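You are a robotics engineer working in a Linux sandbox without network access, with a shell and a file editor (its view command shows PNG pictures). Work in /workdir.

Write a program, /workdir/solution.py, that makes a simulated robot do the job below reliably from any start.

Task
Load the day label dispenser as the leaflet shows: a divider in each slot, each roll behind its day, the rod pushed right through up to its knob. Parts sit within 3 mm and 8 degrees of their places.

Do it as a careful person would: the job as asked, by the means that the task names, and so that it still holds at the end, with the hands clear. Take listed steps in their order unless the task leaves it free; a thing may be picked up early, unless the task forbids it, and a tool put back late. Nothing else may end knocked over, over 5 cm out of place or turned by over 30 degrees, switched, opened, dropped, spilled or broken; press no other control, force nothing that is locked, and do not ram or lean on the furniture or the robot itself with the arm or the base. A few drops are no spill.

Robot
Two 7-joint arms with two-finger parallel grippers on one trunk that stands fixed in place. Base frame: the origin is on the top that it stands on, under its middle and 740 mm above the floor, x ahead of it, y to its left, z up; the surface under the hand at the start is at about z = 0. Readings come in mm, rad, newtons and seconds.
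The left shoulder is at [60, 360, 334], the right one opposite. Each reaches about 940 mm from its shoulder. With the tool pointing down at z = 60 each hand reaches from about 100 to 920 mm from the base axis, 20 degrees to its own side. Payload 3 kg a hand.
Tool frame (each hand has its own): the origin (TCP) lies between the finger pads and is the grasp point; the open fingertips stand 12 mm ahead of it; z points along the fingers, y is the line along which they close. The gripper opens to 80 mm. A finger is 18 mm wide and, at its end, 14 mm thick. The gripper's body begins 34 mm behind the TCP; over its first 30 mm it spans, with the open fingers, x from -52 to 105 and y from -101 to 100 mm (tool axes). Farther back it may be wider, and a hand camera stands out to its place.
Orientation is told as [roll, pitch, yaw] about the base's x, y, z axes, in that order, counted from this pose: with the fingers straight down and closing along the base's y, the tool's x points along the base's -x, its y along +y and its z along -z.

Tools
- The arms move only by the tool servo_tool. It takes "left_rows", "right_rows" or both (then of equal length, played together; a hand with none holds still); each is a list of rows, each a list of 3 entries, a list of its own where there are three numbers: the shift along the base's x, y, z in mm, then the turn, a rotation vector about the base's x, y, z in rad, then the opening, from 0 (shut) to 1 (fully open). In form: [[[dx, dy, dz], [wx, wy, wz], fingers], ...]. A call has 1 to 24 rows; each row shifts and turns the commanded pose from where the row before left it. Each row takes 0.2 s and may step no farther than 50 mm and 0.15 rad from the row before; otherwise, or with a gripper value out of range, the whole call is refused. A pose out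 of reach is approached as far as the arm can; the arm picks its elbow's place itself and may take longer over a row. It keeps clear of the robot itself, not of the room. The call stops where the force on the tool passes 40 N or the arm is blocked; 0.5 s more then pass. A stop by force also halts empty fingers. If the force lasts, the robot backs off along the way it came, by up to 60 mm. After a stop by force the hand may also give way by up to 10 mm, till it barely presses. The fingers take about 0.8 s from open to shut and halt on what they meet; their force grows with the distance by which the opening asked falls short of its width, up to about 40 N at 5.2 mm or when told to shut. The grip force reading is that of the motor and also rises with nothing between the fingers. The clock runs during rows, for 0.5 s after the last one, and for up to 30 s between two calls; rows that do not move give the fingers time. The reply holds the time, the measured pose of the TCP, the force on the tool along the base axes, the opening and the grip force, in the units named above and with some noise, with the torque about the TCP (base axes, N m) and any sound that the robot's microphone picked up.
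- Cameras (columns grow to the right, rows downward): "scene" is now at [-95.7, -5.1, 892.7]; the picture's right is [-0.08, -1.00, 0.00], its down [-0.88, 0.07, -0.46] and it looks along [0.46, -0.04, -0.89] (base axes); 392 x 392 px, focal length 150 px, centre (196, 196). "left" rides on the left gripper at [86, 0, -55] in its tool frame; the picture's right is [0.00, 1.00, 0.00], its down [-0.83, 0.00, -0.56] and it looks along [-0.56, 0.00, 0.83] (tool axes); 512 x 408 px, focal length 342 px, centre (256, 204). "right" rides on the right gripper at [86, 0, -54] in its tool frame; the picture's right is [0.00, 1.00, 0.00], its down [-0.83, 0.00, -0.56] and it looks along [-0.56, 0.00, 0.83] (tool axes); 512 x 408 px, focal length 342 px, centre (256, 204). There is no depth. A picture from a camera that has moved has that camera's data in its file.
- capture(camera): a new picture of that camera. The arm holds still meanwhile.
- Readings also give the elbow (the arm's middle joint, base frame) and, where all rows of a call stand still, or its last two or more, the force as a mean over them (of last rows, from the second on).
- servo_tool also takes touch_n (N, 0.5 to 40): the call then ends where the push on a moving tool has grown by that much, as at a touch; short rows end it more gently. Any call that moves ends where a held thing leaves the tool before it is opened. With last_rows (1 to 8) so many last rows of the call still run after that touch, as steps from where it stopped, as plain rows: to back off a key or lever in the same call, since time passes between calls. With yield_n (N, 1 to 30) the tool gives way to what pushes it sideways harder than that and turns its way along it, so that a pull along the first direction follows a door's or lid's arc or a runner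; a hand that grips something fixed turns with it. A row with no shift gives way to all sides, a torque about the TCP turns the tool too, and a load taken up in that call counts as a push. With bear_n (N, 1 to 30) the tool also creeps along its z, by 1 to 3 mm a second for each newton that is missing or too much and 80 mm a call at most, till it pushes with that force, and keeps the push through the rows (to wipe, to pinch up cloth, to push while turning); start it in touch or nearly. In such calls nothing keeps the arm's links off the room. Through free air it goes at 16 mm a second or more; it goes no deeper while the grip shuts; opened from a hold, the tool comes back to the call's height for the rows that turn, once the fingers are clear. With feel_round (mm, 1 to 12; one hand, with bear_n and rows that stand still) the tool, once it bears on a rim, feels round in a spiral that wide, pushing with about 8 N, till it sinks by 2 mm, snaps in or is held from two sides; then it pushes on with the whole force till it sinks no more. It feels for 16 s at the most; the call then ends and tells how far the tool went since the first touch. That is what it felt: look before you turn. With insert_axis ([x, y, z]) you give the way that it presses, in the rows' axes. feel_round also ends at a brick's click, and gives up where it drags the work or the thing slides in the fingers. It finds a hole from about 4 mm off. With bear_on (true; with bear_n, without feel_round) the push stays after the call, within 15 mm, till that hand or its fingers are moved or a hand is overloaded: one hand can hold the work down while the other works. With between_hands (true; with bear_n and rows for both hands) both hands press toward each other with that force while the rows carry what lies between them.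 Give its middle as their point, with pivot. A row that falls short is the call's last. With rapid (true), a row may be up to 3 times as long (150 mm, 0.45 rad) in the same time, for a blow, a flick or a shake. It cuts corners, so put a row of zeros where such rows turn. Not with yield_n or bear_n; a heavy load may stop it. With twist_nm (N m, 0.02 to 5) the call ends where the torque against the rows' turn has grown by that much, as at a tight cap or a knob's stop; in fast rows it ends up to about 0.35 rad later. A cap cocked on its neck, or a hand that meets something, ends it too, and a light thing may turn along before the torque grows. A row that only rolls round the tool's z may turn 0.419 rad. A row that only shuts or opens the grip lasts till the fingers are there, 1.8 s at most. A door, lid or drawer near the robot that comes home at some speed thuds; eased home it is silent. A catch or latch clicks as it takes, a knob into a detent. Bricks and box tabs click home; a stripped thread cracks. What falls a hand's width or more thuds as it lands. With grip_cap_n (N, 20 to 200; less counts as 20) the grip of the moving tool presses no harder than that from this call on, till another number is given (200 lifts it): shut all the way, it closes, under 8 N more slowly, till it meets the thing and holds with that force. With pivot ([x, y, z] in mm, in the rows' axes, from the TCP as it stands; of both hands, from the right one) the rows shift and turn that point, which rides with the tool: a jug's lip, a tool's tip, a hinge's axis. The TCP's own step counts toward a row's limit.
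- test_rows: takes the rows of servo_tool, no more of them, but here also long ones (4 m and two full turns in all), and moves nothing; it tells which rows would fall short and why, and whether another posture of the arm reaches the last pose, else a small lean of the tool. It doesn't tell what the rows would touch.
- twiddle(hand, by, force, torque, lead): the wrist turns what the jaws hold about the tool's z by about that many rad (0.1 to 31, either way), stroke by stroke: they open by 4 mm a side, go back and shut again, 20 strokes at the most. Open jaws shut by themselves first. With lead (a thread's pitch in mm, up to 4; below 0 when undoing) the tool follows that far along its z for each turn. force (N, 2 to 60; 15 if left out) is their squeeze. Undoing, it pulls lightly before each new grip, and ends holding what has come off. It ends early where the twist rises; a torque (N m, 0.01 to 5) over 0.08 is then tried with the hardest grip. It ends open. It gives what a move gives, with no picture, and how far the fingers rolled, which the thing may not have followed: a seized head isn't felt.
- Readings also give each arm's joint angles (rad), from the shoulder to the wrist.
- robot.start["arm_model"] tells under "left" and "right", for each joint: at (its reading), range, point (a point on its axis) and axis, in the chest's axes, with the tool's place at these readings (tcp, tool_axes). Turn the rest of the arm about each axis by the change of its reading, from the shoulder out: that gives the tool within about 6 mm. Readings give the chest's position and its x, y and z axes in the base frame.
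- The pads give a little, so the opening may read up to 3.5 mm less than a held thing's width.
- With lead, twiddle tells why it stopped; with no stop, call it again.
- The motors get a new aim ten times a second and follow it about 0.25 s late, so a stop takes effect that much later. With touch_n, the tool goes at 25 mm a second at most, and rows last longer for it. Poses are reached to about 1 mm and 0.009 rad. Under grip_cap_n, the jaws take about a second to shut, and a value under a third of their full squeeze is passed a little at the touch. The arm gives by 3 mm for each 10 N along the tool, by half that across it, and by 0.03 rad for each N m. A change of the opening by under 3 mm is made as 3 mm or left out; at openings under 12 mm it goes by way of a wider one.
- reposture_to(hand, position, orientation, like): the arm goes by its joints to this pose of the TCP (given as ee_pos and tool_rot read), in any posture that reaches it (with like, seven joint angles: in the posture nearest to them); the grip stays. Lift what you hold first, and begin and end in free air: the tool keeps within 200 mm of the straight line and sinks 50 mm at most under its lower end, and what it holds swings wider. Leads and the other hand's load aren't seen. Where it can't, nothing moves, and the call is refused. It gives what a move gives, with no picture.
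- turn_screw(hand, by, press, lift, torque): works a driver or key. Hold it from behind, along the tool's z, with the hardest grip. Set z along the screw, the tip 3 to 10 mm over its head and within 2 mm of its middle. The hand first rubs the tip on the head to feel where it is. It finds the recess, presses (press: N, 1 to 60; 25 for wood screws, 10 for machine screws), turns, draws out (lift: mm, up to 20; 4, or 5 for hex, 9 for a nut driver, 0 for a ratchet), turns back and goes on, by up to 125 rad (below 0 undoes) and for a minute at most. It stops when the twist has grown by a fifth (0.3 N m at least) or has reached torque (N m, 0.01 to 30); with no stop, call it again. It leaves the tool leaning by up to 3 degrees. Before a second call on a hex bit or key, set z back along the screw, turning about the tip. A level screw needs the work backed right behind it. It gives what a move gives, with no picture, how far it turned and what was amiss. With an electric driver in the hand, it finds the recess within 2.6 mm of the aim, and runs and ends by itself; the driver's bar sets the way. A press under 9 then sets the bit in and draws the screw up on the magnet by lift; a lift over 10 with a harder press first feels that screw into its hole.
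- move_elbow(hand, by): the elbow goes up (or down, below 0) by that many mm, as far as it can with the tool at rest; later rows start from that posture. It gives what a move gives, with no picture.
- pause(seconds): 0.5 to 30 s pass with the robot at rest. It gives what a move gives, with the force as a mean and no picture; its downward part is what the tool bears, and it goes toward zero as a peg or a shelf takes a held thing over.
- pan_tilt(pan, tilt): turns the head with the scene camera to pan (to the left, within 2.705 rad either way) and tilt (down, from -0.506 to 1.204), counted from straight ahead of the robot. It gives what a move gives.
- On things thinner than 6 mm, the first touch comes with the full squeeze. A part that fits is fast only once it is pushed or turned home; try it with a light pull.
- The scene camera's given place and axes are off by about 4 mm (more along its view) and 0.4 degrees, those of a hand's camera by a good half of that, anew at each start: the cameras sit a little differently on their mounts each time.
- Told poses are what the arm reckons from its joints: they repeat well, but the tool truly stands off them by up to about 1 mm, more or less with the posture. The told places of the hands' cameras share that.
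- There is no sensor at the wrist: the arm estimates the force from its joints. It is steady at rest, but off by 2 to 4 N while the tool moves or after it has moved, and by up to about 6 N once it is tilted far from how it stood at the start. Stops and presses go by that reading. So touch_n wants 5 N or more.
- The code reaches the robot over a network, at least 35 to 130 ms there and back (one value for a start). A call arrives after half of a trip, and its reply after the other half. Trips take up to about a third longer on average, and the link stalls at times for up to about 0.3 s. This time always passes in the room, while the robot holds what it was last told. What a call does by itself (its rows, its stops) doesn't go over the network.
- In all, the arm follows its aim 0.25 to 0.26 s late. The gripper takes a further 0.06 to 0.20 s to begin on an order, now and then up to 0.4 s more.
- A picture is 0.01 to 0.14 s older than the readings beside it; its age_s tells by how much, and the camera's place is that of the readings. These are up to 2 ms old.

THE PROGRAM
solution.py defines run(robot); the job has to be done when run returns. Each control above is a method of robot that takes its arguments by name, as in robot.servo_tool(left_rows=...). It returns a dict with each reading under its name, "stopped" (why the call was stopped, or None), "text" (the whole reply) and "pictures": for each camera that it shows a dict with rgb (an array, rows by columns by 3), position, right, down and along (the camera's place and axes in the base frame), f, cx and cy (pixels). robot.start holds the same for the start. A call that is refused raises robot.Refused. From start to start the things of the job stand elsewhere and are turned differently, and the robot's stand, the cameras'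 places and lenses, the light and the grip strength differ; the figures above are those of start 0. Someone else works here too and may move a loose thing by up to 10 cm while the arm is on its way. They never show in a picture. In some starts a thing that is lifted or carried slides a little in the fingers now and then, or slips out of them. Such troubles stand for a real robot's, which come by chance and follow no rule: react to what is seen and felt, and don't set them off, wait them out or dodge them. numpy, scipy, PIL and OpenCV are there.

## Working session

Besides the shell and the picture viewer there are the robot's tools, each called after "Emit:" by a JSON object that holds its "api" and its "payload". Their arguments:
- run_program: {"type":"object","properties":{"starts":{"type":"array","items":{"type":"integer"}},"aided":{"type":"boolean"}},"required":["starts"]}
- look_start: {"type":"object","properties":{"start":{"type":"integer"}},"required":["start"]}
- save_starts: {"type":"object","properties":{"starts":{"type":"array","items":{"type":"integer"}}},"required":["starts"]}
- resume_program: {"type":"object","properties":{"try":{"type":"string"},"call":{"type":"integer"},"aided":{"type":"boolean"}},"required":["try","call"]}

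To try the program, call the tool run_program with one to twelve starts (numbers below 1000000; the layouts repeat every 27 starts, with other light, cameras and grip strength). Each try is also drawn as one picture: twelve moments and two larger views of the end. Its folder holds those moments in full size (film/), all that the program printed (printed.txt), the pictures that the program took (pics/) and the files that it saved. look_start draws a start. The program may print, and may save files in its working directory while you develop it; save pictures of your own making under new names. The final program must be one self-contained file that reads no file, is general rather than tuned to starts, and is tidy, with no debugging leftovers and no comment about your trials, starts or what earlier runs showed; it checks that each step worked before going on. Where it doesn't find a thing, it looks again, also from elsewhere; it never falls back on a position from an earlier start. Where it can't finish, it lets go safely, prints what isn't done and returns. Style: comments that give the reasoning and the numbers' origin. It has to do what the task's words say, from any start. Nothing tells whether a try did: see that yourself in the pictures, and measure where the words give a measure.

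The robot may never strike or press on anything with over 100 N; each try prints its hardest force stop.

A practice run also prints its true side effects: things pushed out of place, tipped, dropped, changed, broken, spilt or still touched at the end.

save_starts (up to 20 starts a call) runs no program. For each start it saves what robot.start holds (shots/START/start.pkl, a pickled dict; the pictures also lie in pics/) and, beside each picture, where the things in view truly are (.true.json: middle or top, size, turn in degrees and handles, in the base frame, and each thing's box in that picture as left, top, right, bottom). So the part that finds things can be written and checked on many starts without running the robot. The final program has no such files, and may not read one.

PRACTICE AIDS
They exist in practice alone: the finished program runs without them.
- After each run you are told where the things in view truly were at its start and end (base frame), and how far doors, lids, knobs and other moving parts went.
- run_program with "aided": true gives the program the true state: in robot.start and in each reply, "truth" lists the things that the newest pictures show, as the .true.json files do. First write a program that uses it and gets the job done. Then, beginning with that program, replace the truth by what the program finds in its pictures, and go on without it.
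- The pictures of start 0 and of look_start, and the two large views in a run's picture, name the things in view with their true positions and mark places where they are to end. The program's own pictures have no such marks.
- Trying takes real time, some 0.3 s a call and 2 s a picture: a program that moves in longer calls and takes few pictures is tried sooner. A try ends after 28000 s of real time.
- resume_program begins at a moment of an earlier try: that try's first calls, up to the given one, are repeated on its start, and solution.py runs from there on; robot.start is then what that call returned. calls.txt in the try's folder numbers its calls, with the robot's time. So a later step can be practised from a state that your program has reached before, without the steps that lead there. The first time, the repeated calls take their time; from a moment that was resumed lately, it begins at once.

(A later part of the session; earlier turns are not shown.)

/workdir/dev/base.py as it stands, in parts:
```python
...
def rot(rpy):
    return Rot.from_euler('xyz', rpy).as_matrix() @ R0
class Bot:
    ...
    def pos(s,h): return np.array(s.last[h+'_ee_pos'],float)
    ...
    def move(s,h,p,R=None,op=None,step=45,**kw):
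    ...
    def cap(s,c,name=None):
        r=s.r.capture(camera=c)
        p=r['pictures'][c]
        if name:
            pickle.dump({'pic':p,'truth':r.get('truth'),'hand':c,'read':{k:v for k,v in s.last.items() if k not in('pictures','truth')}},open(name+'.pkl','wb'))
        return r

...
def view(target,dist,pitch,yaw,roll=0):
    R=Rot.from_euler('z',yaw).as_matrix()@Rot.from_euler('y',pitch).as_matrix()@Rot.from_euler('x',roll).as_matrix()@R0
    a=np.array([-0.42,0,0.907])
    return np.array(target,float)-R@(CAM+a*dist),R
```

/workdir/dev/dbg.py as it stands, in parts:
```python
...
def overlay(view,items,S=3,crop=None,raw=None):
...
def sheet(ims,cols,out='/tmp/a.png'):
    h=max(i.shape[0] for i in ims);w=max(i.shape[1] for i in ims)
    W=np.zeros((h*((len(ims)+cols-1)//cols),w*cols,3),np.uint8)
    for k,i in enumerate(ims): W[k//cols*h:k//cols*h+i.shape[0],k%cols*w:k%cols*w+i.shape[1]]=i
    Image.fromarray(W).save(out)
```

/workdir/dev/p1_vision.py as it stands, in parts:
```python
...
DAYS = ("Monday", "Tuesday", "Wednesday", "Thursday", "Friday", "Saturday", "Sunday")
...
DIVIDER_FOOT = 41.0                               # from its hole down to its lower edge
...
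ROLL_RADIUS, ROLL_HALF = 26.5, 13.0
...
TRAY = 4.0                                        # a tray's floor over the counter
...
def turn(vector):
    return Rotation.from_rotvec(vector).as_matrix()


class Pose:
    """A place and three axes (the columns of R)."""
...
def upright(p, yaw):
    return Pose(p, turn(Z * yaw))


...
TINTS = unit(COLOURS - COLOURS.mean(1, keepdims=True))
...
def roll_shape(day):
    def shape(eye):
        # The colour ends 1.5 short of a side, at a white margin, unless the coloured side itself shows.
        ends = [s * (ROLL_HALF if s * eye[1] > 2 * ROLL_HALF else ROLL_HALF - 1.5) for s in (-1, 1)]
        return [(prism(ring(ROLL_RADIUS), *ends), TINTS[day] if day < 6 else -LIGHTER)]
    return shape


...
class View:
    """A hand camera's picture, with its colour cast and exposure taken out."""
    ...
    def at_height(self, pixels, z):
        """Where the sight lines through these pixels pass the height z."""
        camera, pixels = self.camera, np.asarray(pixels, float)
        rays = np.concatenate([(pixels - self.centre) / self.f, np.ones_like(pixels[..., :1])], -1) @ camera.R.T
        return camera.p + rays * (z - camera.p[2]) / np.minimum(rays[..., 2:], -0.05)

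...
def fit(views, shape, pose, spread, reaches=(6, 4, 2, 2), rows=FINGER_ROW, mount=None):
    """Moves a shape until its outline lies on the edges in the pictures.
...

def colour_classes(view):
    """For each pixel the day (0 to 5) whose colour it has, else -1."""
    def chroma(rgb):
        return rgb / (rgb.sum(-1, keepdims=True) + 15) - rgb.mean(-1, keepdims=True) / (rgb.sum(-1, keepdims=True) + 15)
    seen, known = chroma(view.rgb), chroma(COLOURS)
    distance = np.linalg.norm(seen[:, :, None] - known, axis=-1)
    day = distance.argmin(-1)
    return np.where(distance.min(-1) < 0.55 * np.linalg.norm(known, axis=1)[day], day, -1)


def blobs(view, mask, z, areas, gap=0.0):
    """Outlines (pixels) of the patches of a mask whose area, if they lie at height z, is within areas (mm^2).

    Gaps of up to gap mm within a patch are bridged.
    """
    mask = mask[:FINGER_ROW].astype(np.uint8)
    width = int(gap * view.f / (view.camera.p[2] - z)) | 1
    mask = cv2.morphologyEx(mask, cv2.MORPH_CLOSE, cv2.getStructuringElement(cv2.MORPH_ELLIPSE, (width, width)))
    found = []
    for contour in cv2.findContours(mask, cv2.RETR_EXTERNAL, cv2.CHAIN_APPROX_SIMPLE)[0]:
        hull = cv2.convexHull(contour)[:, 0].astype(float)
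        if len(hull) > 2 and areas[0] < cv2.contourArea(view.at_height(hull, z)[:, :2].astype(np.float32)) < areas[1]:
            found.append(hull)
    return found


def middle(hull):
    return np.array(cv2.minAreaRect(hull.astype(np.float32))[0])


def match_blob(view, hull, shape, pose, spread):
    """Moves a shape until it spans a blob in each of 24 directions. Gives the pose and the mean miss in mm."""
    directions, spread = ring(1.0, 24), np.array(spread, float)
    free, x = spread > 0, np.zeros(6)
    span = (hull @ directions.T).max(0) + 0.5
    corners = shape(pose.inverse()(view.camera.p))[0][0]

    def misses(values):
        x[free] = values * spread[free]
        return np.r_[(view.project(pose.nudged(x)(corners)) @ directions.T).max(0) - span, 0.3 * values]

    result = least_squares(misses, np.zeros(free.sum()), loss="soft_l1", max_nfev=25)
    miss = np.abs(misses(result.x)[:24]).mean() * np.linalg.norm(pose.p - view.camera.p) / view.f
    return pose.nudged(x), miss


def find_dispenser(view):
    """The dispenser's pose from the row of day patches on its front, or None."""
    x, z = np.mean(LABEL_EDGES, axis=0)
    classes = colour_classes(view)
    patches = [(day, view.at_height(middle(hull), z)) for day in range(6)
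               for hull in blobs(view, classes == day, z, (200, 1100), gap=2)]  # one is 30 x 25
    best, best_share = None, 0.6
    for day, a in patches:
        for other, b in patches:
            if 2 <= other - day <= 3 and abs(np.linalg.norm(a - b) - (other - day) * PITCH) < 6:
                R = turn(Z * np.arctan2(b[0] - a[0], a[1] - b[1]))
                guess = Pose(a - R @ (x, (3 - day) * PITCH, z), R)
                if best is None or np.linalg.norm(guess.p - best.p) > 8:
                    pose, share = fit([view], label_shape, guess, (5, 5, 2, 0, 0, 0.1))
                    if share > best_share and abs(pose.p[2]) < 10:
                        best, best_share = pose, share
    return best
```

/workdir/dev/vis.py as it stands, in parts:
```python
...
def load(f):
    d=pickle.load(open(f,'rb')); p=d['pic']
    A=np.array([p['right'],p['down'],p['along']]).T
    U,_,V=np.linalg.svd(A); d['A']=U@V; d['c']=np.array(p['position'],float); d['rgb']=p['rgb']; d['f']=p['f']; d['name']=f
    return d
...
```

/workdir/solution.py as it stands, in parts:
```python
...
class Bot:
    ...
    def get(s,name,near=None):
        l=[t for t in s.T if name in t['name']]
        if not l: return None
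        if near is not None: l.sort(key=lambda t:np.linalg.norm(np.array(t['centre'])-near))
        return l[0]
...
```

View /tmp/a.png

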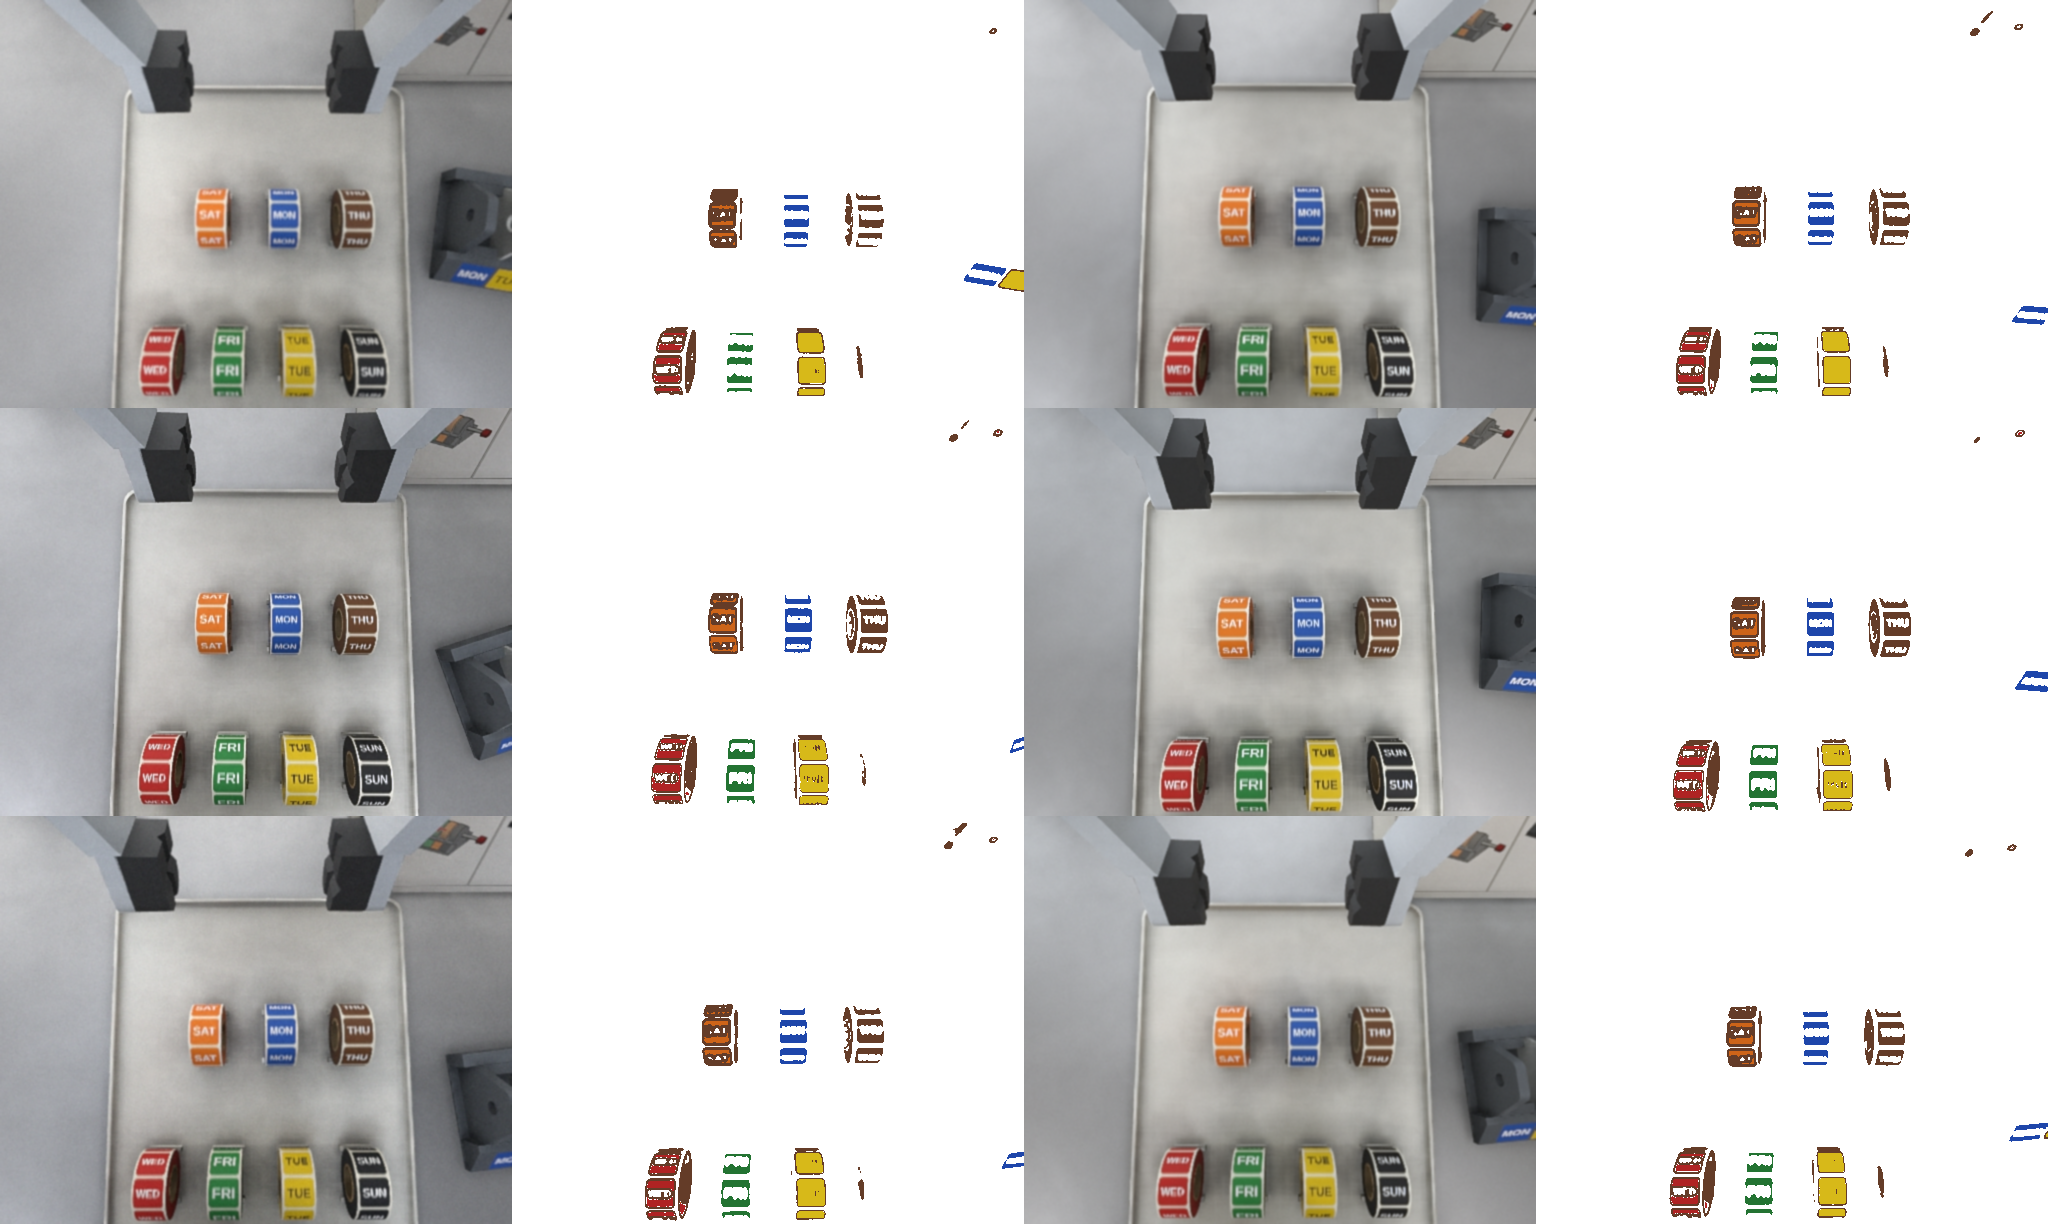

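```bash
cd /workdir; python - <<'E'
s=open('dev/p1_vision.py').read()
old=s[s.index("def colour_classes"):s.index("def blobs(")]
s=s.replace(old,'')
old=s[s.index("def middle("):s.index("def match_blob")]
new='''def day_blobs(view, day, z, areas, gap):
    """The blobs of a day's colour. Hue decides, as it stays the same where a colour blurs into white or grey."""
    grey = view.rgb.mean(2)
    tint = view.rgb - grey[:, :, None]
    strength = np.linalg.norm(tint, axis=2)
    if day == 6:
        return blobs(view, (grey < 62) & (strength < 12), z, areas, gap)
    hue = (tint @ TINTS.T).argmax(2)
    mask = (strength > 16) & np.isin(hue, (3, 5) if day in (3, 5) else day)
    found = blobs(view, mask, z, areas, gap)
    if day in (3, 5):  # brown is a weak orange: about 45 against 130
        def strong(hull):
            inside = cv2.fillConvexPoly(np.zeros(mask.shape, np.uint8), hull.astype(np.int32), 1) > 0
            return np.percentile(strength[inside], 85) > 78
        found = [hull for hull in found if strong(hull) == (day == 5)]
    return found


def middle(hull):
    return np.array(cv2.minAreaRect(hull.astype(np.float32))[0])


'''
s=s.replace(old,new)
s=s.replace('''    classes = colour_classes(view)
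''','').replace("blobs(view, classes == day, z, (200, 1100), gap=2)]","day_blobs(view, day, z, (200, 1100), gap=0)]")
s+='''

FLAT = turn(X * np.pi / 2)  # lays a divider or roll on its side


def best_match(view, hull, shape, heights):
    """The standing or lying pose that explains a blob best, and its miss in mm."""
    matches = []
    standing, lying = heights
    for yaw in np.arange(4) * np.pi / 4:
        guess = upright(view.at_height(middle(hull), standing), yaw)
        matches.append(match_blob(view, hull, shape, guess, (30, 30, 1, 0, 0, 1)))
    for yaw in np.arange(4) * np.pi / 2:
        guess = Pose(view.at_height(middle(hull), lying), turn(Z * yaw) @ FLAT)
        matches.append(match_blob(view, hull, shape, guess, (30, 2, 30, 0, 1, 0)))
    return min(matches, key=lambda match: match[1])


def find_rolls(view, day):
    """Poses that the day's roll may have, each with its miss in mm."""
    return [best_match(view, hull, roll_shape(day), (TRAY + ROLL_RADIUS, TRAY + ROLL_HALF))
            for hull in day_blobs(view, day, 35, (600, 3800), gap=7)]


def find_dividers(view):
    """Poses of what may be dividers, light against a dark ground, each with its miss in mm."""
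    grey = view.rgb.mean(2)
    ground = cv2.morphologyEx(grey, cv2.MORPH_OPEN, np.ones((31, 31)))
    mask = (grey > 1.45 * ground + 8) & (ground < 105)
    return [best_match(view, hull, divider_shape, (TRAY + DIVIDER_FOOT, TRAY + 1.5))
            for hull in blobs(view, mask, 45, (100, 4500))]
'''
open('dev/p1_vision.py','w').write(s)
E
cat > dev/t4.py <<'E'
import sys,glob,pickle,time; sys.path.insert(0,'dev')
from p1_vision import *; from dbg import *
np.set_printoptions(suppress=True,linewidth=200,precision=1)
ims=[]
def near(d,name,p):
    l=[t for t in d['truth'] if name in t['name']]
    if not l: return None
    t=min(l,key=lambda t:np.linalg.norm(t['centre']-p)); return p-t['centre']
for s in (1,2,3,4,7,10):
    d=pickle.load(open('runs/008_start%d/ovl.pkl'%s,'rb')); v=View(d['pic'],np.zeros(6)); it=[];t0=time.time()
    for day in range(7):
        for P,m in find_rolls(v,day):
            Q,sh=fit([v],roll_shape(day),P,(5,5,2,0,0,.1))
            print(s,DAYS[day][:3],near(d,DAYS[day].lower(),P.p),round(m,1),near(d,DAYS[day].lower(),Q.p),round(np.degrees(Q.yaw)),round(sh,2)); it.append((roll_shape(day),Q,280))
    if s in(1,4,7): ims.append(overlay(v,it,2))
    d=pickle.load(open('runs/008_start%d/ov.pkl'%s,'rb')); v=View(d['pic'],np.zeros(6)); it=[]
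    for P,m in find_dividers(v):
            Q,sh=fit([v],divider_shape,P,(5,5,2,0,0,.1),(3,2,2))
            print(s,'div',near(d,'roll divider',P.p-Z*9),round(m,1),near(d,'roll divider',Q.p-Z*9),round(np.degrees(Q.yaw),1),round(sh,2)); it.append((divider_shape,Q,280))
    if s in(1,4,7): ims.append(overlay(v,it,2))
    print(time.time()-t0)
sheet([i[200:] for i in ims],2)
E
python dev/t4.py
```

```text
1 Mon [ 0.4 -3.8 -4.1] 0.3 [  0.9  -4.2 -10.1] 0 0.58
1 Tue [ 4.8 -0.7  6.7] 0.3 [ 2.6 -1.9 -0.3] 1 0.92
1 Wed [ 2.2 -3.8 -0.7] 0.4 [ 2.7 -4.1 -1.6] -1 0.88
1 Thu [  0.7  -7.6 -15.1] 0.4 [ -1.  -11.8 -30.1] 176 0.5
1 Thu [-140.8  167.6  -56.3] 4.2 [-137.5  170.   -41.8] -2 0.55
1 Fri [ 0.2 -2.3 -6.9] 0.4 [ -2.   -1.1 -18.7] -2 0.85
1 Sat [ 0.2 -3.4  5.4] 0.4 [ 0.7 -4.  -2. ] 0 0.98
1 Sun [117.5 -39.5  63.6] 9.5 [122.3 -42.7  65.3] -20 0.37
1 Sun [ -1.9  -3.7 -10.1] 0.5 [-1.5 -3.5 -7.3] 0 0.84
1 div [ -14.8   94.6 -145.4] 4.0 [ -14.8   94.6 -145.4] 7.6 0.0
1 div [-0.1  2.1  2. ] 0.5 [-0.1  1.4  1.1] -0.2 1.0
1 div [0.1 0.2 4.4] 0.3 [-0.2  0.1  5.5] -0.5 1.0
1 div [-0.5 -0.1  6.8] 0.3 [-0.3 -0.7  3.5] 179.7 1.0
1 div [-54.6 160.9  -1.1] 22.9 [-54.2 160.5  -0.7] 87.6 0.24
1 div [ -55.3  451.3 -479.8] 3.1 [ -55.3  451.3 -479.8] 76.7 0.0
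1 div [ -79.3  388.4 -513.6] 1.8 [ -79.3  388.4 -513.6] -109.3 0.0
1 div [-37.8 -67.7   9.7] 50.6 [-37.8 -67.7   9.7] -0.0 0.0
1 div [0.2 1.2 7.2] 0.3 [-0.9  1.4  4.4] 179.8 1.0
1 div [-0.9  0.8  5.6] 0.3 [-0.4  0.7  6. ] 179.5 1.0
1 div [-0.5  0.3  7. ] 0.4 [-1.4 -0.1  4.3] -0.3 1.0
1 div [-183.  -179.4 -312.3] 5.7 [-183.4 -181.9 -312.3] 115.5 0.35
1.2320811748504639
2 Mon [ 2.9 -3.3 -1.6] 0.3 [ 3.3 -4.  -9.4] 0 0.57
2 Tue [ 6.4 -2.5  9.5] 0.5 [ 4.7 -2.   3.9] -179 0.97
2 Wed [ 3.3 -3.5  1.7] 0.5 [ 3.3 -4.1  1.3] -1 0.94
2 Thu [ 2.4 -4.  -3.6] 0.3 [ 2.8 -3.5 -3.4] -180 0.85
2 Thu [-142.1  166.4  -57.1] 4.2 [-140.3  167.2  -46.8] -14 0.28
2 Fri [ 1.6 -2.3 -4.1] 0.3 [ -0.8  -1.1 -16.7] -1 0.87
2 Sat [ 1.7 -3.1  8. ] 0.4 [ 2.1 -3.4  1.6] 0 0.98
2 Sun [ 87.4 -87.9   3.6] 12.7 [ 87.4 -87.9   3.6] 171 0.0
2 Sun [ 1.1 -3.5 -5.3] 0.4 [-1.4 -5.1 -8.4] -1 0.82
2 div [-0.7  0.6  2. ] 0.5 [-0.8  0.3  0. ] -0.1 1.0
2 div [-0.3 -0.1  6. ] 0.4 [-0.6 -0.3  6.5] 179.8 1.0
2 div [-0.5  0.3  5.5] 0.4 [-0.8 -0.3  2.4] -0.1 1.0
2 div [ -51.7  367.6 -425.2] 2.0 [ -51.2  364.3 -425.9] 84.8 0.52
2 div [-43.6 107.4  32.7] 6.9 [-43.8 112.4  28.2] -105.0 0.25
2 div [-107.4  472.1 -490.4] 3.0 [-100.5  465.4 -490.4] 58.8 0.33
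2 div [-113.1  391.2 -483.8] 2.6 [-109.6  385.5 -484.7] 86.1 0.65
2 div [-112.4  298.  -457.7] 2.2 [-112.4  298.  -457.7] 74.8 0.0
2 div [-35.5  94.1 -20.3] 7.4 [-32.8  94.5 -16.4] -167.7 0.17
2 div [-27.9   9.2 126.6] 1.8 [-29.1  11.6 121.9] 0.2 0.41
2 div [-21.6 -47.   88.6] 43.0 [-21.6 -47.   88.6] -0.0 0.0
2 div [-2.5  1.2 -1.4] 0.2 [-2.2  0.7 -2.4] -179.8 0.98
2 div [ 0.6 -0.2  5.3] 0.4 [-0.3 -0.4  2.2] -0.3 1.0
2 div [ 0.9 -0.3  6.8] 0.5 [ 1.5 -0.4  7. ] -180.0 1.0
2 div [-175.4 -183.  -310.1] 3.1 [-170.4 -182.3 -309.7] -19.4 0.38
1.4143459796905518
3 Mon [ 3.6 -3.   2.8] 0.2 [ 4.1 -3.7 -5. ] -180 0.71
3 Tue [ 8.  -1.4 14.1] 0.3 [ 5.8 -1.4  7.7] 0 0.99
3 Wed [ 5.7 -3.6  8.5] 0.4 [ 5.  -3.6  6. ] -1 0.96
3 Thu [ 3.3 -3.9 -0.5] 0.2 [ 3.2 -2.3  2.5] 0 0.9
3 Thu [-138.6  166.   -49.5] 4.7 [-134.5  169.1  -49.5] -10 0.33
3 Fri [ 4.2 -2.1  3.3] 0.2 [  0.9  -0.6 -11.2] -1 0.92
3 Sat [ 2.8 -2.9 11.5] 0.3 [ 3.4 -3.1  5. ] 0 0.95
3 Sun [ 63.6 -89.2  -0.4] 13.8 [ 64.6 -82.6   6.2] 173 0.15
3 Sun [ 3.6 -1.8  2. ] 0.3 [ 4.1 -1.3  4.6] 0 0.88
3 div [-0.4 38.6 21.3] 2.0 [ 0.7 28.1 50.9] -179.2 0.71
3 div [ 2.6 -1.1  0.9] 0.3 [ 2.7 -1.3 -2.1] -0.2 1.0
3 div [ 2.6 -2.2  0.9] 0.3 [ 2.8 -2.1  1.2] -0.1 1.0
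3 div [ 2.5 -1.7  3.6] 0.3 [ 2.6 -2.8 -1.7] 179.9 1.0
3 div [  39.7  260.6 -390.5] 2.6 [  41.2  251.6 -390.7] 94.5 0.56
3 div [  17.8  331.5 -399.4] 3.2 [  14.1  340.2 -398.9] 122.2 0.52
3 div [  -8.4  415.1 -427.1] 3.4 [  -8.3  415.2 -427. ] 91.9 0.56
3 div [ -42.3  525.8 -487.3] 3.2 [ -43.5  526.4 -487.2] 94.1 0.43
3 div [-52.3 -75.6   0.2] 50.2 [-52.3 -75.6   0.2] 179.0 0.0
3 div [ 1.5 -0.8 -1.4] 0.3 [ 1.5 -1.2 -2.3] -179.9 1.0
3 div [ 1.5 -2.1 -0.7] 0.3 [ 1.9 -2.  -1. ] 179.6 1.0
3 div [ 2.7 -2.2  1.9] 0.3 [ 0.8 -2.9 -3.2] -0.2 1.0
3 div [-167.8 -185.2 -305.8] 3.1 [-165.1 -188.5 -306.4] -31.1 0.59
1.2921953201293945
4 Mon [ 2.6 -2.   4.3] 0.2 [ 3.1 -2.4 -3.3] -180 0.75
4 Tue [ 6.6  0.6 14.7] 0.4 [ 4.5 -0.8  8.3] 0 0.97
4 Wed [ 5.1 -3.9 11.4] 0.3 [ 3.9 -3.3  8. ] -1 0.94
4 Thu [ 1.8 -2.7  1.5] 0.3 [ 2.3 -1.3  3.4] -180 0.82
4 Fri [ 3.4 -1.6  5.8] 0.3 [-0.4  0.2 -9.9] -1 0.9
4 Sat [ 1.3 -2.2 13.9] 0.4 [ 2.3 -2.   5.6] 180 1.0
4 Sat [-130.9   37.9  -15.6] 3.5 [-132.3   41.6  -18.2] 170 0.41
4 Sun [125.4 -73.7  31.9] 12.3 [126.2 -73.3  30.3] -1 0.14
4 Sun [ 2.2 -1.6  1.7] 0.3 [ 2.7 -1.   4.4] -180 0.86
4 div [ 13.5 136.5  23.4] 9.1 [ 12.5 127.5  38.7] 77.6 0.11
4 div [ 2.6 -1.6  3.3] 0.3 [ 2.6 -1.8  4.2] 0.5 1.0
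4 div [ 2.9 -1.6  5.9] 0.3 [ 2.7 -2.6  0.3] -179.7 1.0
4 div [  47.6  413.2 -391.9] 2.7 [  46.7  405.6 -392.1] 75.8 0.48
4 div [ 2.2 -1.1  2.5] 0.3 [ 2.1 -1.2  0.5] -179.8 1.0
4 div [  43.9  336.7 -380.4] 2.2 [  41.8  329.4 -380.5] 75.0 0.64
4 div [ -10.6  446.9 -464.4] 2.7 [ -11.1  447.4 -464.2] 80.5 0.67
4 div [ -16.5  373.4 -465.5] 2.3 [ -17.3  367.6 -466.2] 82.4 0.6
4 div [ -15.7  274.1 -420.7] 2.1 [ -15.4  268.3 -421.6] 83.9 0.36
4 div [-15.8  56.3  70.7] 1.8 [-15.7  59.3  64.7] 15.9 0.23
4 div [-22.1  34.5  32.4] 12.0 [-21.5  34.7  25.6] -179.2 0.58
4 div [-36.6 -75.6   0.1] 51.5 [-36.6 -75.6   0.1] 178.9 0.0
4 div [ 2.7 -3.   2.6] 0.4 [ 1.7 -3.3 -0.1] -179.6 1.0
4 div [ 1.2 -1.5  1. ] 0.3 [ 1.2 -2.   0.3] -179.5 1.0
4 div [ 2.5 -2.5  3.2] 0.2 [ 2.8 -2.4  3.3] 179.8 1.0
4 div [-194.5 -209.4 -358.8] 2.5 [-189.9 -211.2 -358.8] -11.4 0.52
1.4586553573608398
7 Mon [1.4 2.2 5. ] 0.3 [ 2.3  1.5 -2.4] -180 0.68
7 Tue [ 5.8  2.7 16.7] 0.6 [-11.7  -6.4 -49.2] -178 0.91
7 Wed [ 5.1 -1.7 16.5] 0.5 [1.3 2.7 1.5] -180 0.83
7 Thu [ 2.2 -0.4 -2.6] 0.3 [1.6 1.2 0.5] 0 0.58
7 Thu [-136.7  169.7  -30.3] 4.8 [-137.9  172.3  -29.1] -10 0.32
7 Fri [-0.4  3.8 -1. ] 0.5 [-12.9   7.4 -34.5] -1 0.86
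7 Sat [ 0.6  2.1 13.8] 0.4 [1.3 1.9 6.7] -180 0.97
7 Sun [ 67.3 -80.1  16.9] 12.3 [ 72.9 -56.2  53.1] -7 0.17
7 Sun [-0.3  1.  -0.4] 0.4 [0.3 1.4 1.8] 0 0.81
7 div [-0.  -1.2  2. ] 0.5 [-0.2 -1.7  0.9] -0.0 1.0
7 div [-0.1 -2.4  5.4] 0.3 [-0.2 -2.5  5. ] -0.2 1.0
7 div [-0.1 -2.7  4.3] 0.3 [-0.4 -3.4 -0.1] -0.2 1.0
7 div [-28.4  95.4  -4.1] 7.6 [-26.3  92.7   2.5] 14.8 0.24
7 div [ -71.8  267.7 -416.3] 3.2 [ -71.8  267.7 -416.3] 71.8 0.0
7 div [-14.3   7.1 128. ] 2.9 [-13.6   9.4 126.9] -179.8 0.48
7 div [ -86.5  362.  -466. ] 2.4 [ -86.2  358.4 -466.4] 93.1 0.68
7 div [-106.4  466.7 -510.3] 2.1 [-107.9  464.1 -510.5] 87.1 0.54
7 div [-126.3  572.3 -549.4] 3.2 [-126.3  572.3 -549.4] 79.1 0.0
7 div [-14.8 -43.7  90.9] 42.8 [-14.8 -43.7  90.9] -0.0 0.0
7 div [-3.5 -0.3 -2.7] 0.4 [-3.9 -0.7 -3.9] -179.8 1.0
7 div [-0.9 -2.4  3.8] 0.3 [-0.5 -2.3  3.5] 179.5 1.0
7 div [-0.4 -2.7  4.5] 0.4 [-1.6 -3.1  1. ] -0.3 1.0
7 div [-183.8 -196.1 -328.3] 2.7 [-182.1 -196.3 -328.2] -14.7 0.48
1.3297526836395264
10 Mon [ 0.  -0.4 -0.5] 0.3 [ 0.2 -0.7 -5.7] 0 0.68
10 Tue [ 3.8  0.9 10.2] 0.3 [2.3 1.5 5.3] 1 0.96
10 Wed [ 1.4 -0.   2.9] 0.5 [ 1.4 -0.7  2.3] -1 0.91
10 Thu [-1.  -1.5 -4.5] 0.3 [-0.3 -0.5 -3.3] 0 0.79
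10 Fri [-1.6  0.5 -5.3] 0.5 [ -3.2   2.5 -15.8] 178 0.82
10 Sat [-1.  -1.  11.3] 0.4 [-0.1 -0.5  1.3] 0 0.98
10 Sat [-139.6   43.   -38.3] 2.8 [-139.8   46.9  -38.1] 169 0.33
10 Sun [ 84.1 -81.3   1.2] 11.9 [ 81.4 -85.4   0.2] -8 0.26
10 Sun [-1.1  0.3 -3.9] 0.5 [-2.3 -0.2 -3.5] 180 0.82
10 div [-1.7 -0.1  3.1] 0.3 [-2.  -0.3  1.8] 180.0 1.0
10 div [-1.6 -1.2  4.8] 0.3 [-1.8 -1.1  5.5] -0.0 1.0
10 div [-1.8 -0.8  9.2] 0.3 [-1.9 -1.9  2.8] 0.0 1.0
10 div [ -26.2  285.5 -414.7] 2.0 [ -25.1  279.6 -415.2] 91.2 0.73
10 div [-40.8  46.4 -12.1] 9.9 [-40.8  46.4 -12.1] -90.0 0.0
10 div [ -36.8  372.4 -438.3] 2.7 [ -36.   367.1 -438.3] 91.2 0.81
10 div [ -56.7  496.8 -511.9] 2.2 [ -60.2  492.3 -512. ] 82.3 0.6
10 div [-24.8 -55.   -6. ] 51.6 [-24.8 -55.   -6. ] 180.0 0.0
10 div [-3.5  0.2  3.1] 0.3 [-5.1  0.4 -0.4] 0.3 1.0
10 div [-2.3 -1.   6.8] 0.3 [-1.8 -1.2  7. ] -180.0 1.0
10 div [-2.4 -1.6  6.1] 0.4 [-3.3 -1.9  3.1] -0.1 1.0
10 div [-209.4 -210.1 -366.2] 2.4 [-210.2 -209.3 -366.5] -6.3 0.54
1.2013587951660156
```

View /tmp/a.png

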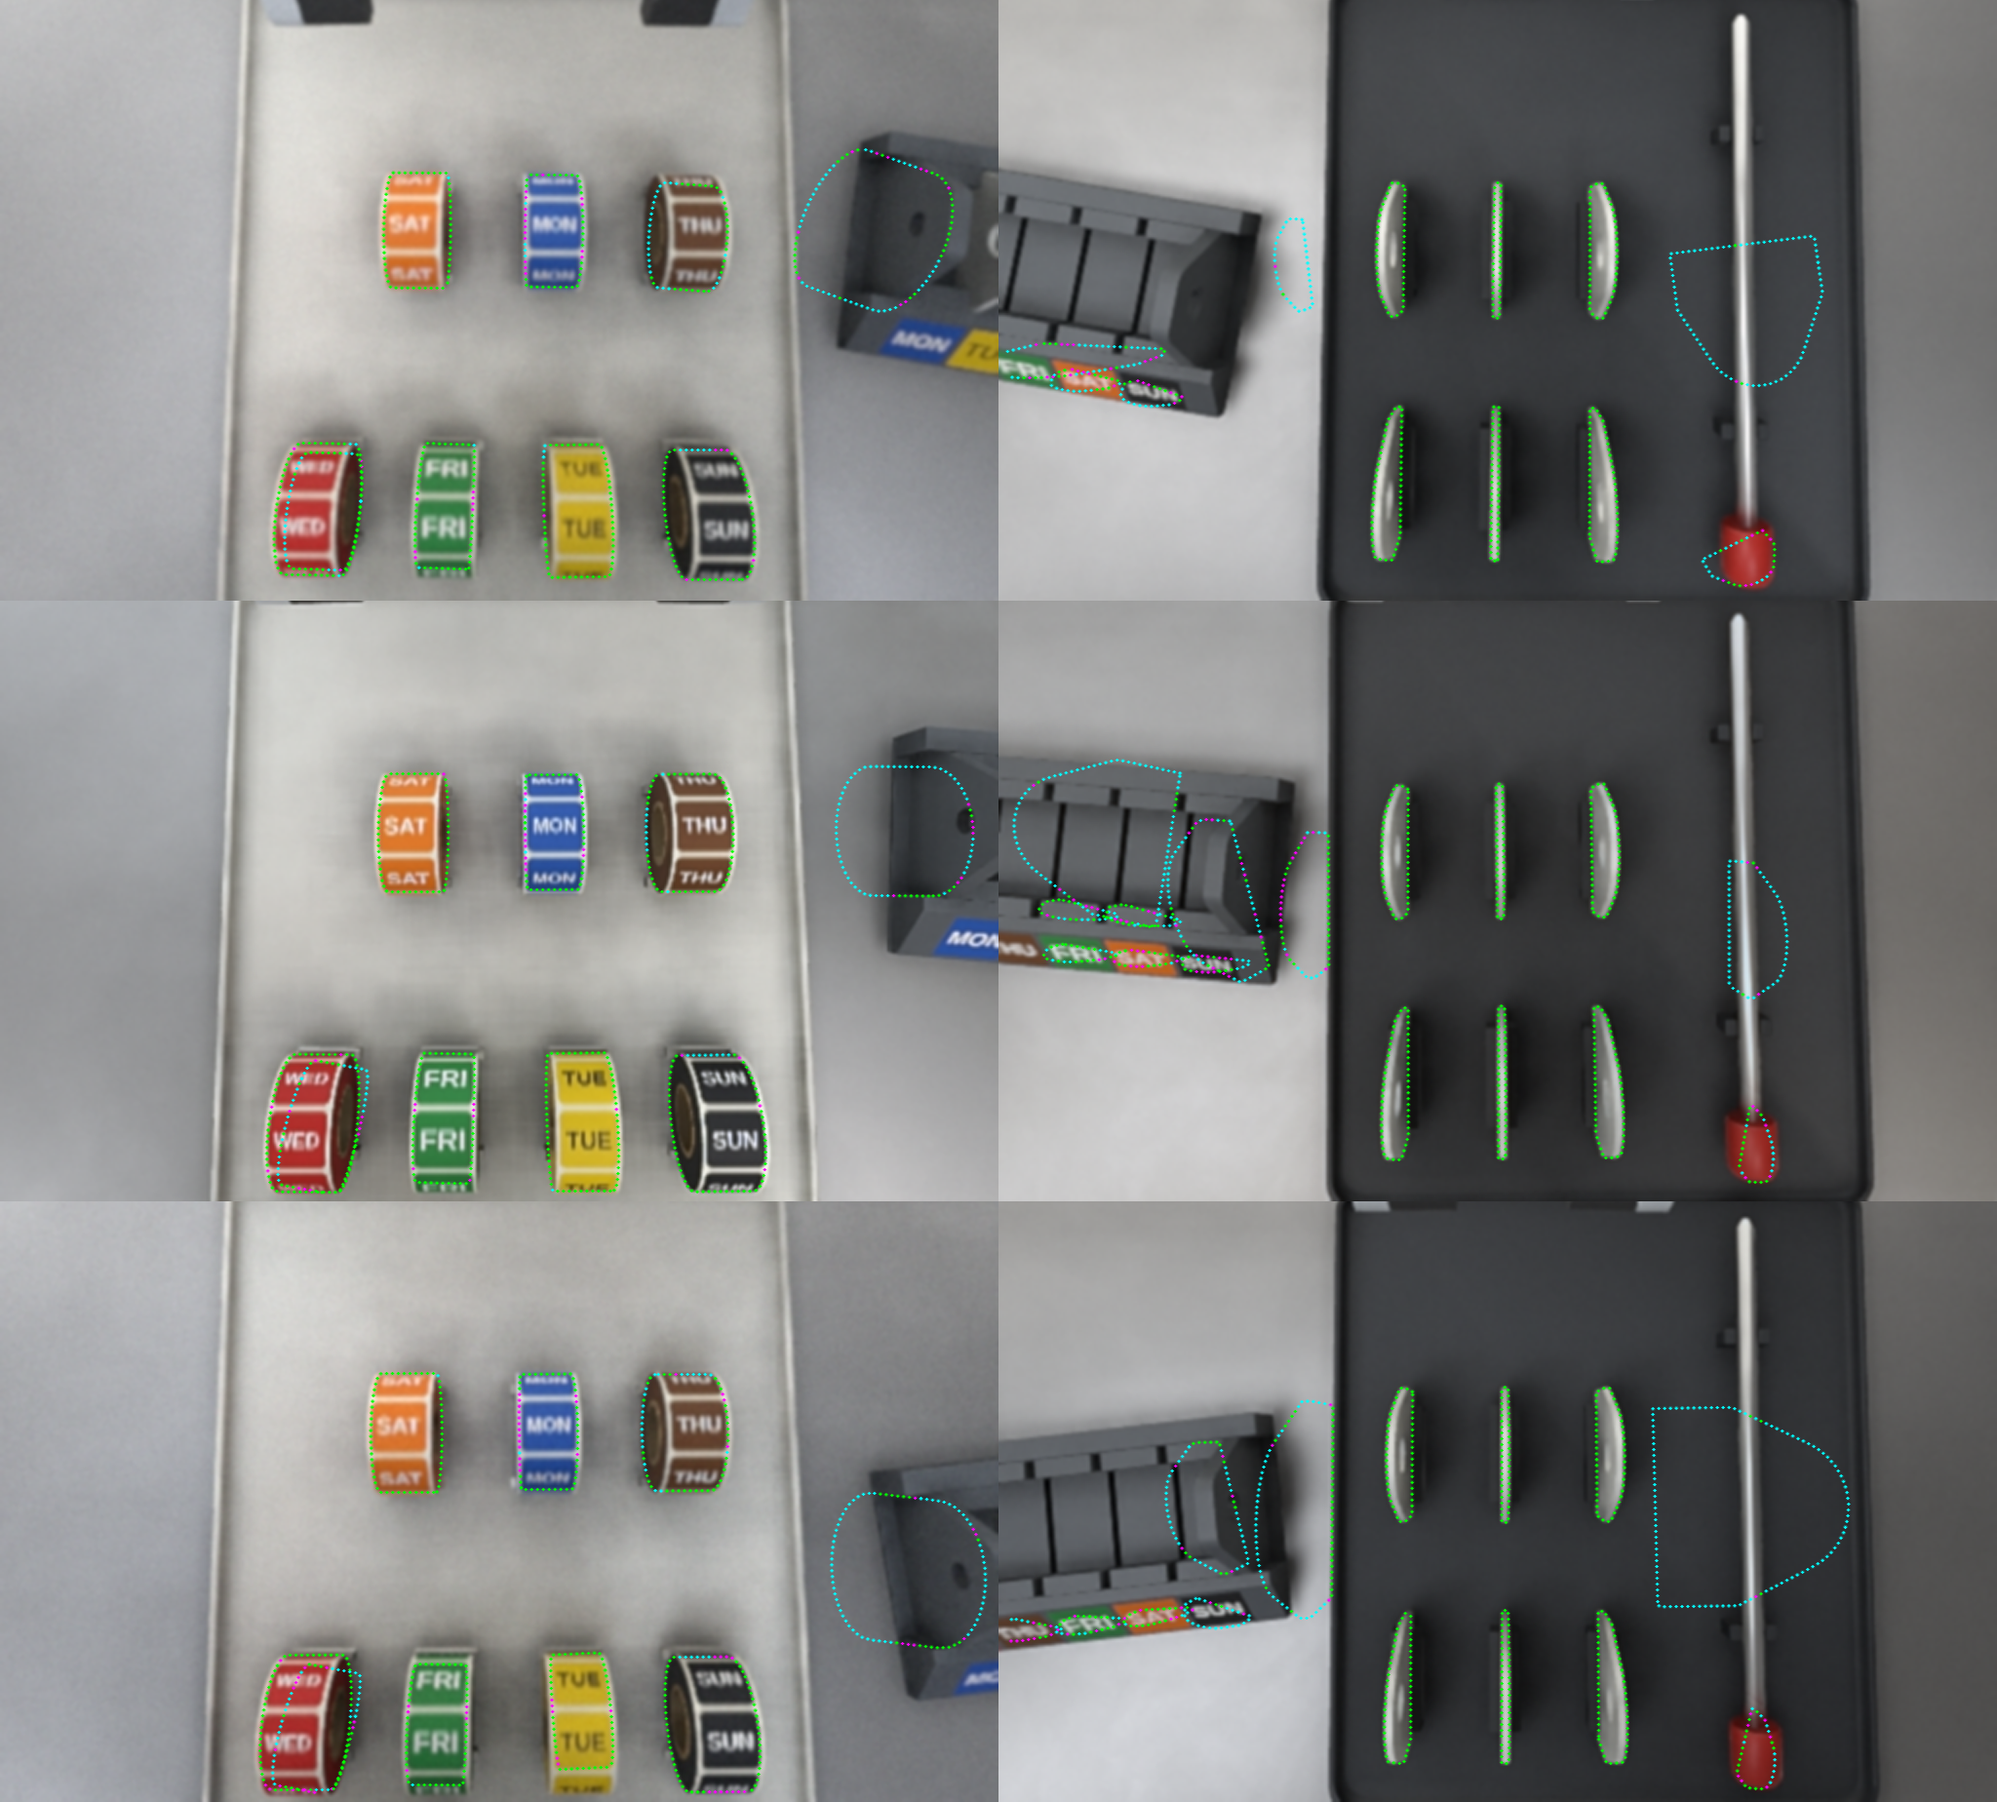

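```bash
cd /workdir; python - <<'E'
import json,glob,numpy as np
for s in range(27):
    T={}
    for f in glob.glob('shots/%d/pics/*.true.json'%s):
        j=json.load(open(f)); j=j if isinstance(j,list) else j.get('things',j)
        for t in j: T[t['name']]=t
    d=T.get('day label dispenser'); r=[t for n,t in T.items() if 'rod' in n]
    print(s,d['centre'],d['yaw'],d['foot_top_z'],[(t['centre'],t['yaw']) for t in r], [t['centre'] for n,t in T.items() if 'leaflet' in n])
E
cat > dev/e_grip.py <<'E'
def run(robot):
    b=Bot(robot)
    b.move('left',b.pos('left')+[0,100,100]); b.move('left',[400,250,420],rot([0,0.6,0]),0)
    b.move('right',b.pos('right')+[0,-60,100]); b.move('right',[380,-300,300],rot([0,0,0]))
    b.move('left',[394,60,420],rot([0,0.6,0]),0)
    for i,(spin,op) in enumerate([(0,80),(0,0),(np.pi/2,0),(np.pi/2,40),(np.pi/2,80)]):
        R=Rot.from_euler('x',np.pi/2).as_matrix()@rot([0,0,spin])
        b.move('right',[350,-20,200],R,op); b.move('right',[350,-20,200],R,op)
        b.cap('left','g%d'%i)
    b.move('right',[350,-150,200],R,op)
    b.move('left',[394,-120,420],rot([0,0.6,0]),0); b.cap('left','g5')
E
cat dev/base.py dev/e_grip.py > solution.py
```

```text
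0 [375.0, -80.0, 33.0] -88.0 [0.0, 66.0] [([327.0, -470.0, 18.0], 180.0)] [[597.0, -90.0, 133.0]]
1 [333.0, -83.0, 33.0] -99.0 [0.0, 66.0] [([327.0, -470.0, 18.0], -180.0)] [[597.0, -90.0, 133.0]]
2 [304.0, -99.0, 33.0] -94.0 [0.0, 66.0] [([327.0, -470.0, 18.0], 180.0)] [[597.0, -90.0, 133.0]]
3 [324.0, -90.0, 33.0] -72.0 [0.0, 66.0] [([327.0, -470.0, 18.0], 180.0)] [[597.0, -90.0, 133.0]]
4 [342.0, -101.0, 33.0] -95.0 [0.0, 66.0] [([327.0, -470.0, 18.0], 180.0)] [[597.0, -90.0, 133.0]]
5 [321.0, -80.0, 33.0] -94.0 [0.0, 66.0] [([323.0, -432.0, 13.0], -177.0)] [[597.0, -90.0, 133.0]]
6 [291.0, -86.0, 33.0] -105.0 [0.0, 66.0] [([327.0, -470.0, 18.0], -180.0)] [[598.0, -75.0, 133.0]]
7 [300.0, -98.0, 33.0] -84.0 [0.0, 66.0] [([327.0, -470.0, 18.0], 180.0)] [[597.0, -90.0, 133.0]]
8 [306.0, -88.0, 33.0] -105.0 [0.0, 66.0] [([243.0, -493.0, 17.0], -11.0)] [[597.0, -90.0, 133.0]]
9 [377.0, -100.0, 33.0] -98.0 [0.0, 66.0] [([265.0, -518.0, 17.0], 43.0)] [[597.0, -90.0, 133.0]]
10 [323.0, -91.0, 33.0] -85.0 [0.0, 66.0] [([327.0, -470.0, 18.0], -180.0)] [[597.0, -90.0, 133.0]]
11 [369.0, 18.0, 33.0] -97.0 [0.0, 66.0] [([327.0, -370.0, 18.0], 180.0)] [[597.0, 10.0, 133.0]]
12 [360.0, -76.0, 33.0] -88.0 [0.0, 66.0] [([327.0, -470.0, 18.0], -180.0)] [[597.0, -90.0, 133.0]]
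13 [330.0, -93.0, 33.0] -109.0 [0.0, 66.0] [([327.0, -470.0, 18.0], 180.0)] [[597.0, -90.0, 133.0]]
14 [330.0, -98.0, 33.0] -82.0 [0.0, 66.0] [([243.0, -517.0, 17.0], 15.0)] [[597.0, -90.0, 133.0]]
15 [349.0, -6.0, 33.0] -92.0 [0.0, 66.0] [([327.0, -370.0, 18.0], 180.0)] [[597.0, 10.0, 133.0]]
16 [373.0, -83.0, 33.0] -87.0 [0.0, 66.0] [([327.0, -470.0, 18.0], 180.0)] [[597.0, -90.0, 133.0]]
17 [344.0, -88.0, 33.0] -105.0 [0.0, 66.0] [([327.0, -470.0, 18.0], 180.0)] [[597.0, -90.0, 133.0]]
18 [358.0, -74.0, 33.0] -88.0 [0.0, 66.0] [([339.0, -518.0, 17.0], 160.0)] [[597.0, -90.0, 133.0]]
19 [367.0, 11.0, 33.0] -101.0 [0.0, 66.0] [([320.0, -413.0, 14.0], -164.0)] [[597.0, 10.0, 133.0]]
20 [355.0, -89.0, 33.0] -107.0 [0.0, 66.0] [([336.0, -532.0, 17.0], -162.0)] []
21 [297.0, -88.0, 33.0] -84.0 [0.0, 66.0] [([327.0, -470.0, 18.0], -180.0)] [[597.0, -90.0, 133.0]]
22 [349.0, -73.0, 33.0] -92.0 [0.0, 66.0] [([327.0, -470.0, 18.0], 180.0)] [[597.0, -90.0, 133.0]]
23 [311.0, -95.0, 33.0] -94.0 [0.0, 66.0] [([327.0, -470.0, 18.0], -180.0)] [[597.0, -90.0, 133.0]]
24 [341.0, -83.0, 33.0] -99.0 [0.0, 66.0] [([327.0, -470.0, 18.0], 180.0)] [[597.0, -90.0, 133.0]]
25 [335.0, -96.0, 33.0] -95.0 [0.0, 66.0] [([327.0, -470.0, 18.0], -180.0)] [[597.0, -90.0, 133.0]]
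26 [291.0, -96.0, 33.0] -85.0 [0.0, 66.0] [([327.0, -470.0, 18.0], 180.0)] [[597.0, -90.0, 133.0]]
```

Emit:
{"api": "run_program", "payload": {"starts": [0], "aided": true}}

```text
start 0: the program crashed; ended at 9 s after 6 calls; force stops 0; side effects: none; picture: runs/009_start0/film.png
truly, at the start (base frame, mm): day label dispenser middle [375.0, -80.0, 33.0], turned -88.0 degrees; monday label roll middle [351.0, 199.0, 31.0], turned -90.0 degrees; tuesday label roll middle [226.0, 187.0, 31.0], turned -90.0 degrees; wednesday label roll middle [225.0, 303.0, 31.0], turned -90.0 degrees; thursday label roll middle [351.0, 137.0, 31.0], turned -90.0 degrees; friday label roll middle [226.0, 245.0, 31.0], turned -90.0 degrees; saturday label roll middle [351.0, 261.0, 31.0], turned -90.0 degrees; sunday label roll middle [226.0, 129.0, 31.0], turned -90.0 degrees; roll divider middle [232.0, -345.0, 36.0], turned -90.0 degrees; roll divider middle [232.0, -395.0, 36.0], turned -90.0 degrees; roll divider middle [347.0, -395.0, 36.0], turned -90.0 degrees; dispenser rod middle [327.0, -470.0, 18.0], turned 180.0 degrees; day label leaflet middle [597.0, -90.0, 133.0], turned -90.0 degrees; black divider tray middle [327.0, -395.0, 10.0], turned -90.0 degrees; white roll tray middle [321.0, 216.0, 6.0], turned -90.0 degrees
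truly, at the end (base frame, mm): day label dispenser middle [375.0, -80.0, 33.0], turned -88.0 degrees; monday label roll middle [351.0, 199.0, 31.0], turned -90.0 degrees; tuesday label roll middle [226.0, 187.0, 31.0], turned -90.0 degrees; wednesday label roll middle [225.0, 303.0, 31.0], turned -90.0 degrees; thursday label roll middle [351.0, 137.0, 31.0], turned -90.0 degrees; friday label roll middle [226.0, 245.0, 31.0], turned -90.0 degrees; saturday label roll middle [351.0, 261.0, 31.0], turned -90.0 degrees; sunday label roll middle [226.0, 129.0, 31.0], turned -90.0 degrees; roll divider middle [232.0, -345.0, 36.0], turned -90.0 degrees; roll divider middle [232.0, -395.0, 36.0], turned -90.0 degrees; roll divider middle [347.0, -295.0, 36.0], turned -90.0 degrees; roll divider middle [347.0, -345.0, 36.0], turned -90.0 degrees; roll divider middle [347.0, -395.0, 36.0], turned -90.0 degrees; dispenser rod middle [327.0, -470.0, 18.0], turned 180.0 degrees; black divider tray middle [327.0, -395.0, 10.0], turned -90.0 degrees; day label leaflet middle [597.0, -90.0, 133.0], turned -90.0 degrees
left to [634.6 278.7 358.2] got [634.6 278.6 358.8] [-0.002, -0.002, 0.001] F [0.8, 0.6, 1.8] w 80.0 q [0.112, 0.079, 0.03, 1.901, -0.002, 1.161, 0.141]
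left to [400 250 420] got [399.8 250.1 419.8] [0.007, 0.597, 0.002] F [1.3, 0.3, 2.6] w 0.0 q [0.154, -0.244, 0.07, 2.08, 0.138, 1.89, 0.22]
right to [ 553.1 -403.6  352.5] got [ 552.4 -403.7  352.7] [0.001, -0.002, 0.002] F [1.2, 0.1, -1.2] w 80.0 q [-0.023, -0.175, -0.063, 2.215, -0.01, 1.1, -0.082]
right to [ 380 -300  300] got [ 380.  -300.1  299.4] [-0.004, -0.004, 0.0] F [2.4, -0.5, -0.4] w 80.0 q [0.093, -0.686, 0.094, 2.789, 0.065, 1.033, 0.133]
left to [394  60 420] got [394.2  60.7 420.1] [-0.004, 0.6, -0.003] F [1.9, -0.3, 0.8] w 0.0 q [0.302, -0.035, 0.265, 1.868, 0.328, 1.82, 0.56]
Traceback (most recent call last):
  File "solution.py", line 44, in run
    b.move('right',[350,-20,200],R,op); b.move('right',[350,-20,200],R,op)
    ~~~~~~^^^^^^^^^^^^^^^^^^^^^^^^^^^^
  File "solution.py", line 21, in move
    s.last=s.r.servo_tool(**{h+'_rows':rows[i:i+24]},**kw)
           ~~~~~~~~~~~~~~^^^^^^^^^^^^^^^^^^^^^^^^^^^^^^^^^
Refused: 80 is not a number from 0 to 1
```

```bash
cd /workdir; sed -i 's/\[(0,80),(0,0),(np.pi\/2,0),(np.pi\/2,40),(np.pi\/2,80)\]/[(0,1),(0,0),(np.pi\/2,0),(np.pi\/2,.5),(np.pi\/2,1)]/' dev/e_grip.py; cat dev/base.py dev/e_grip.py > solution.py
```

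```text
(no output)
```

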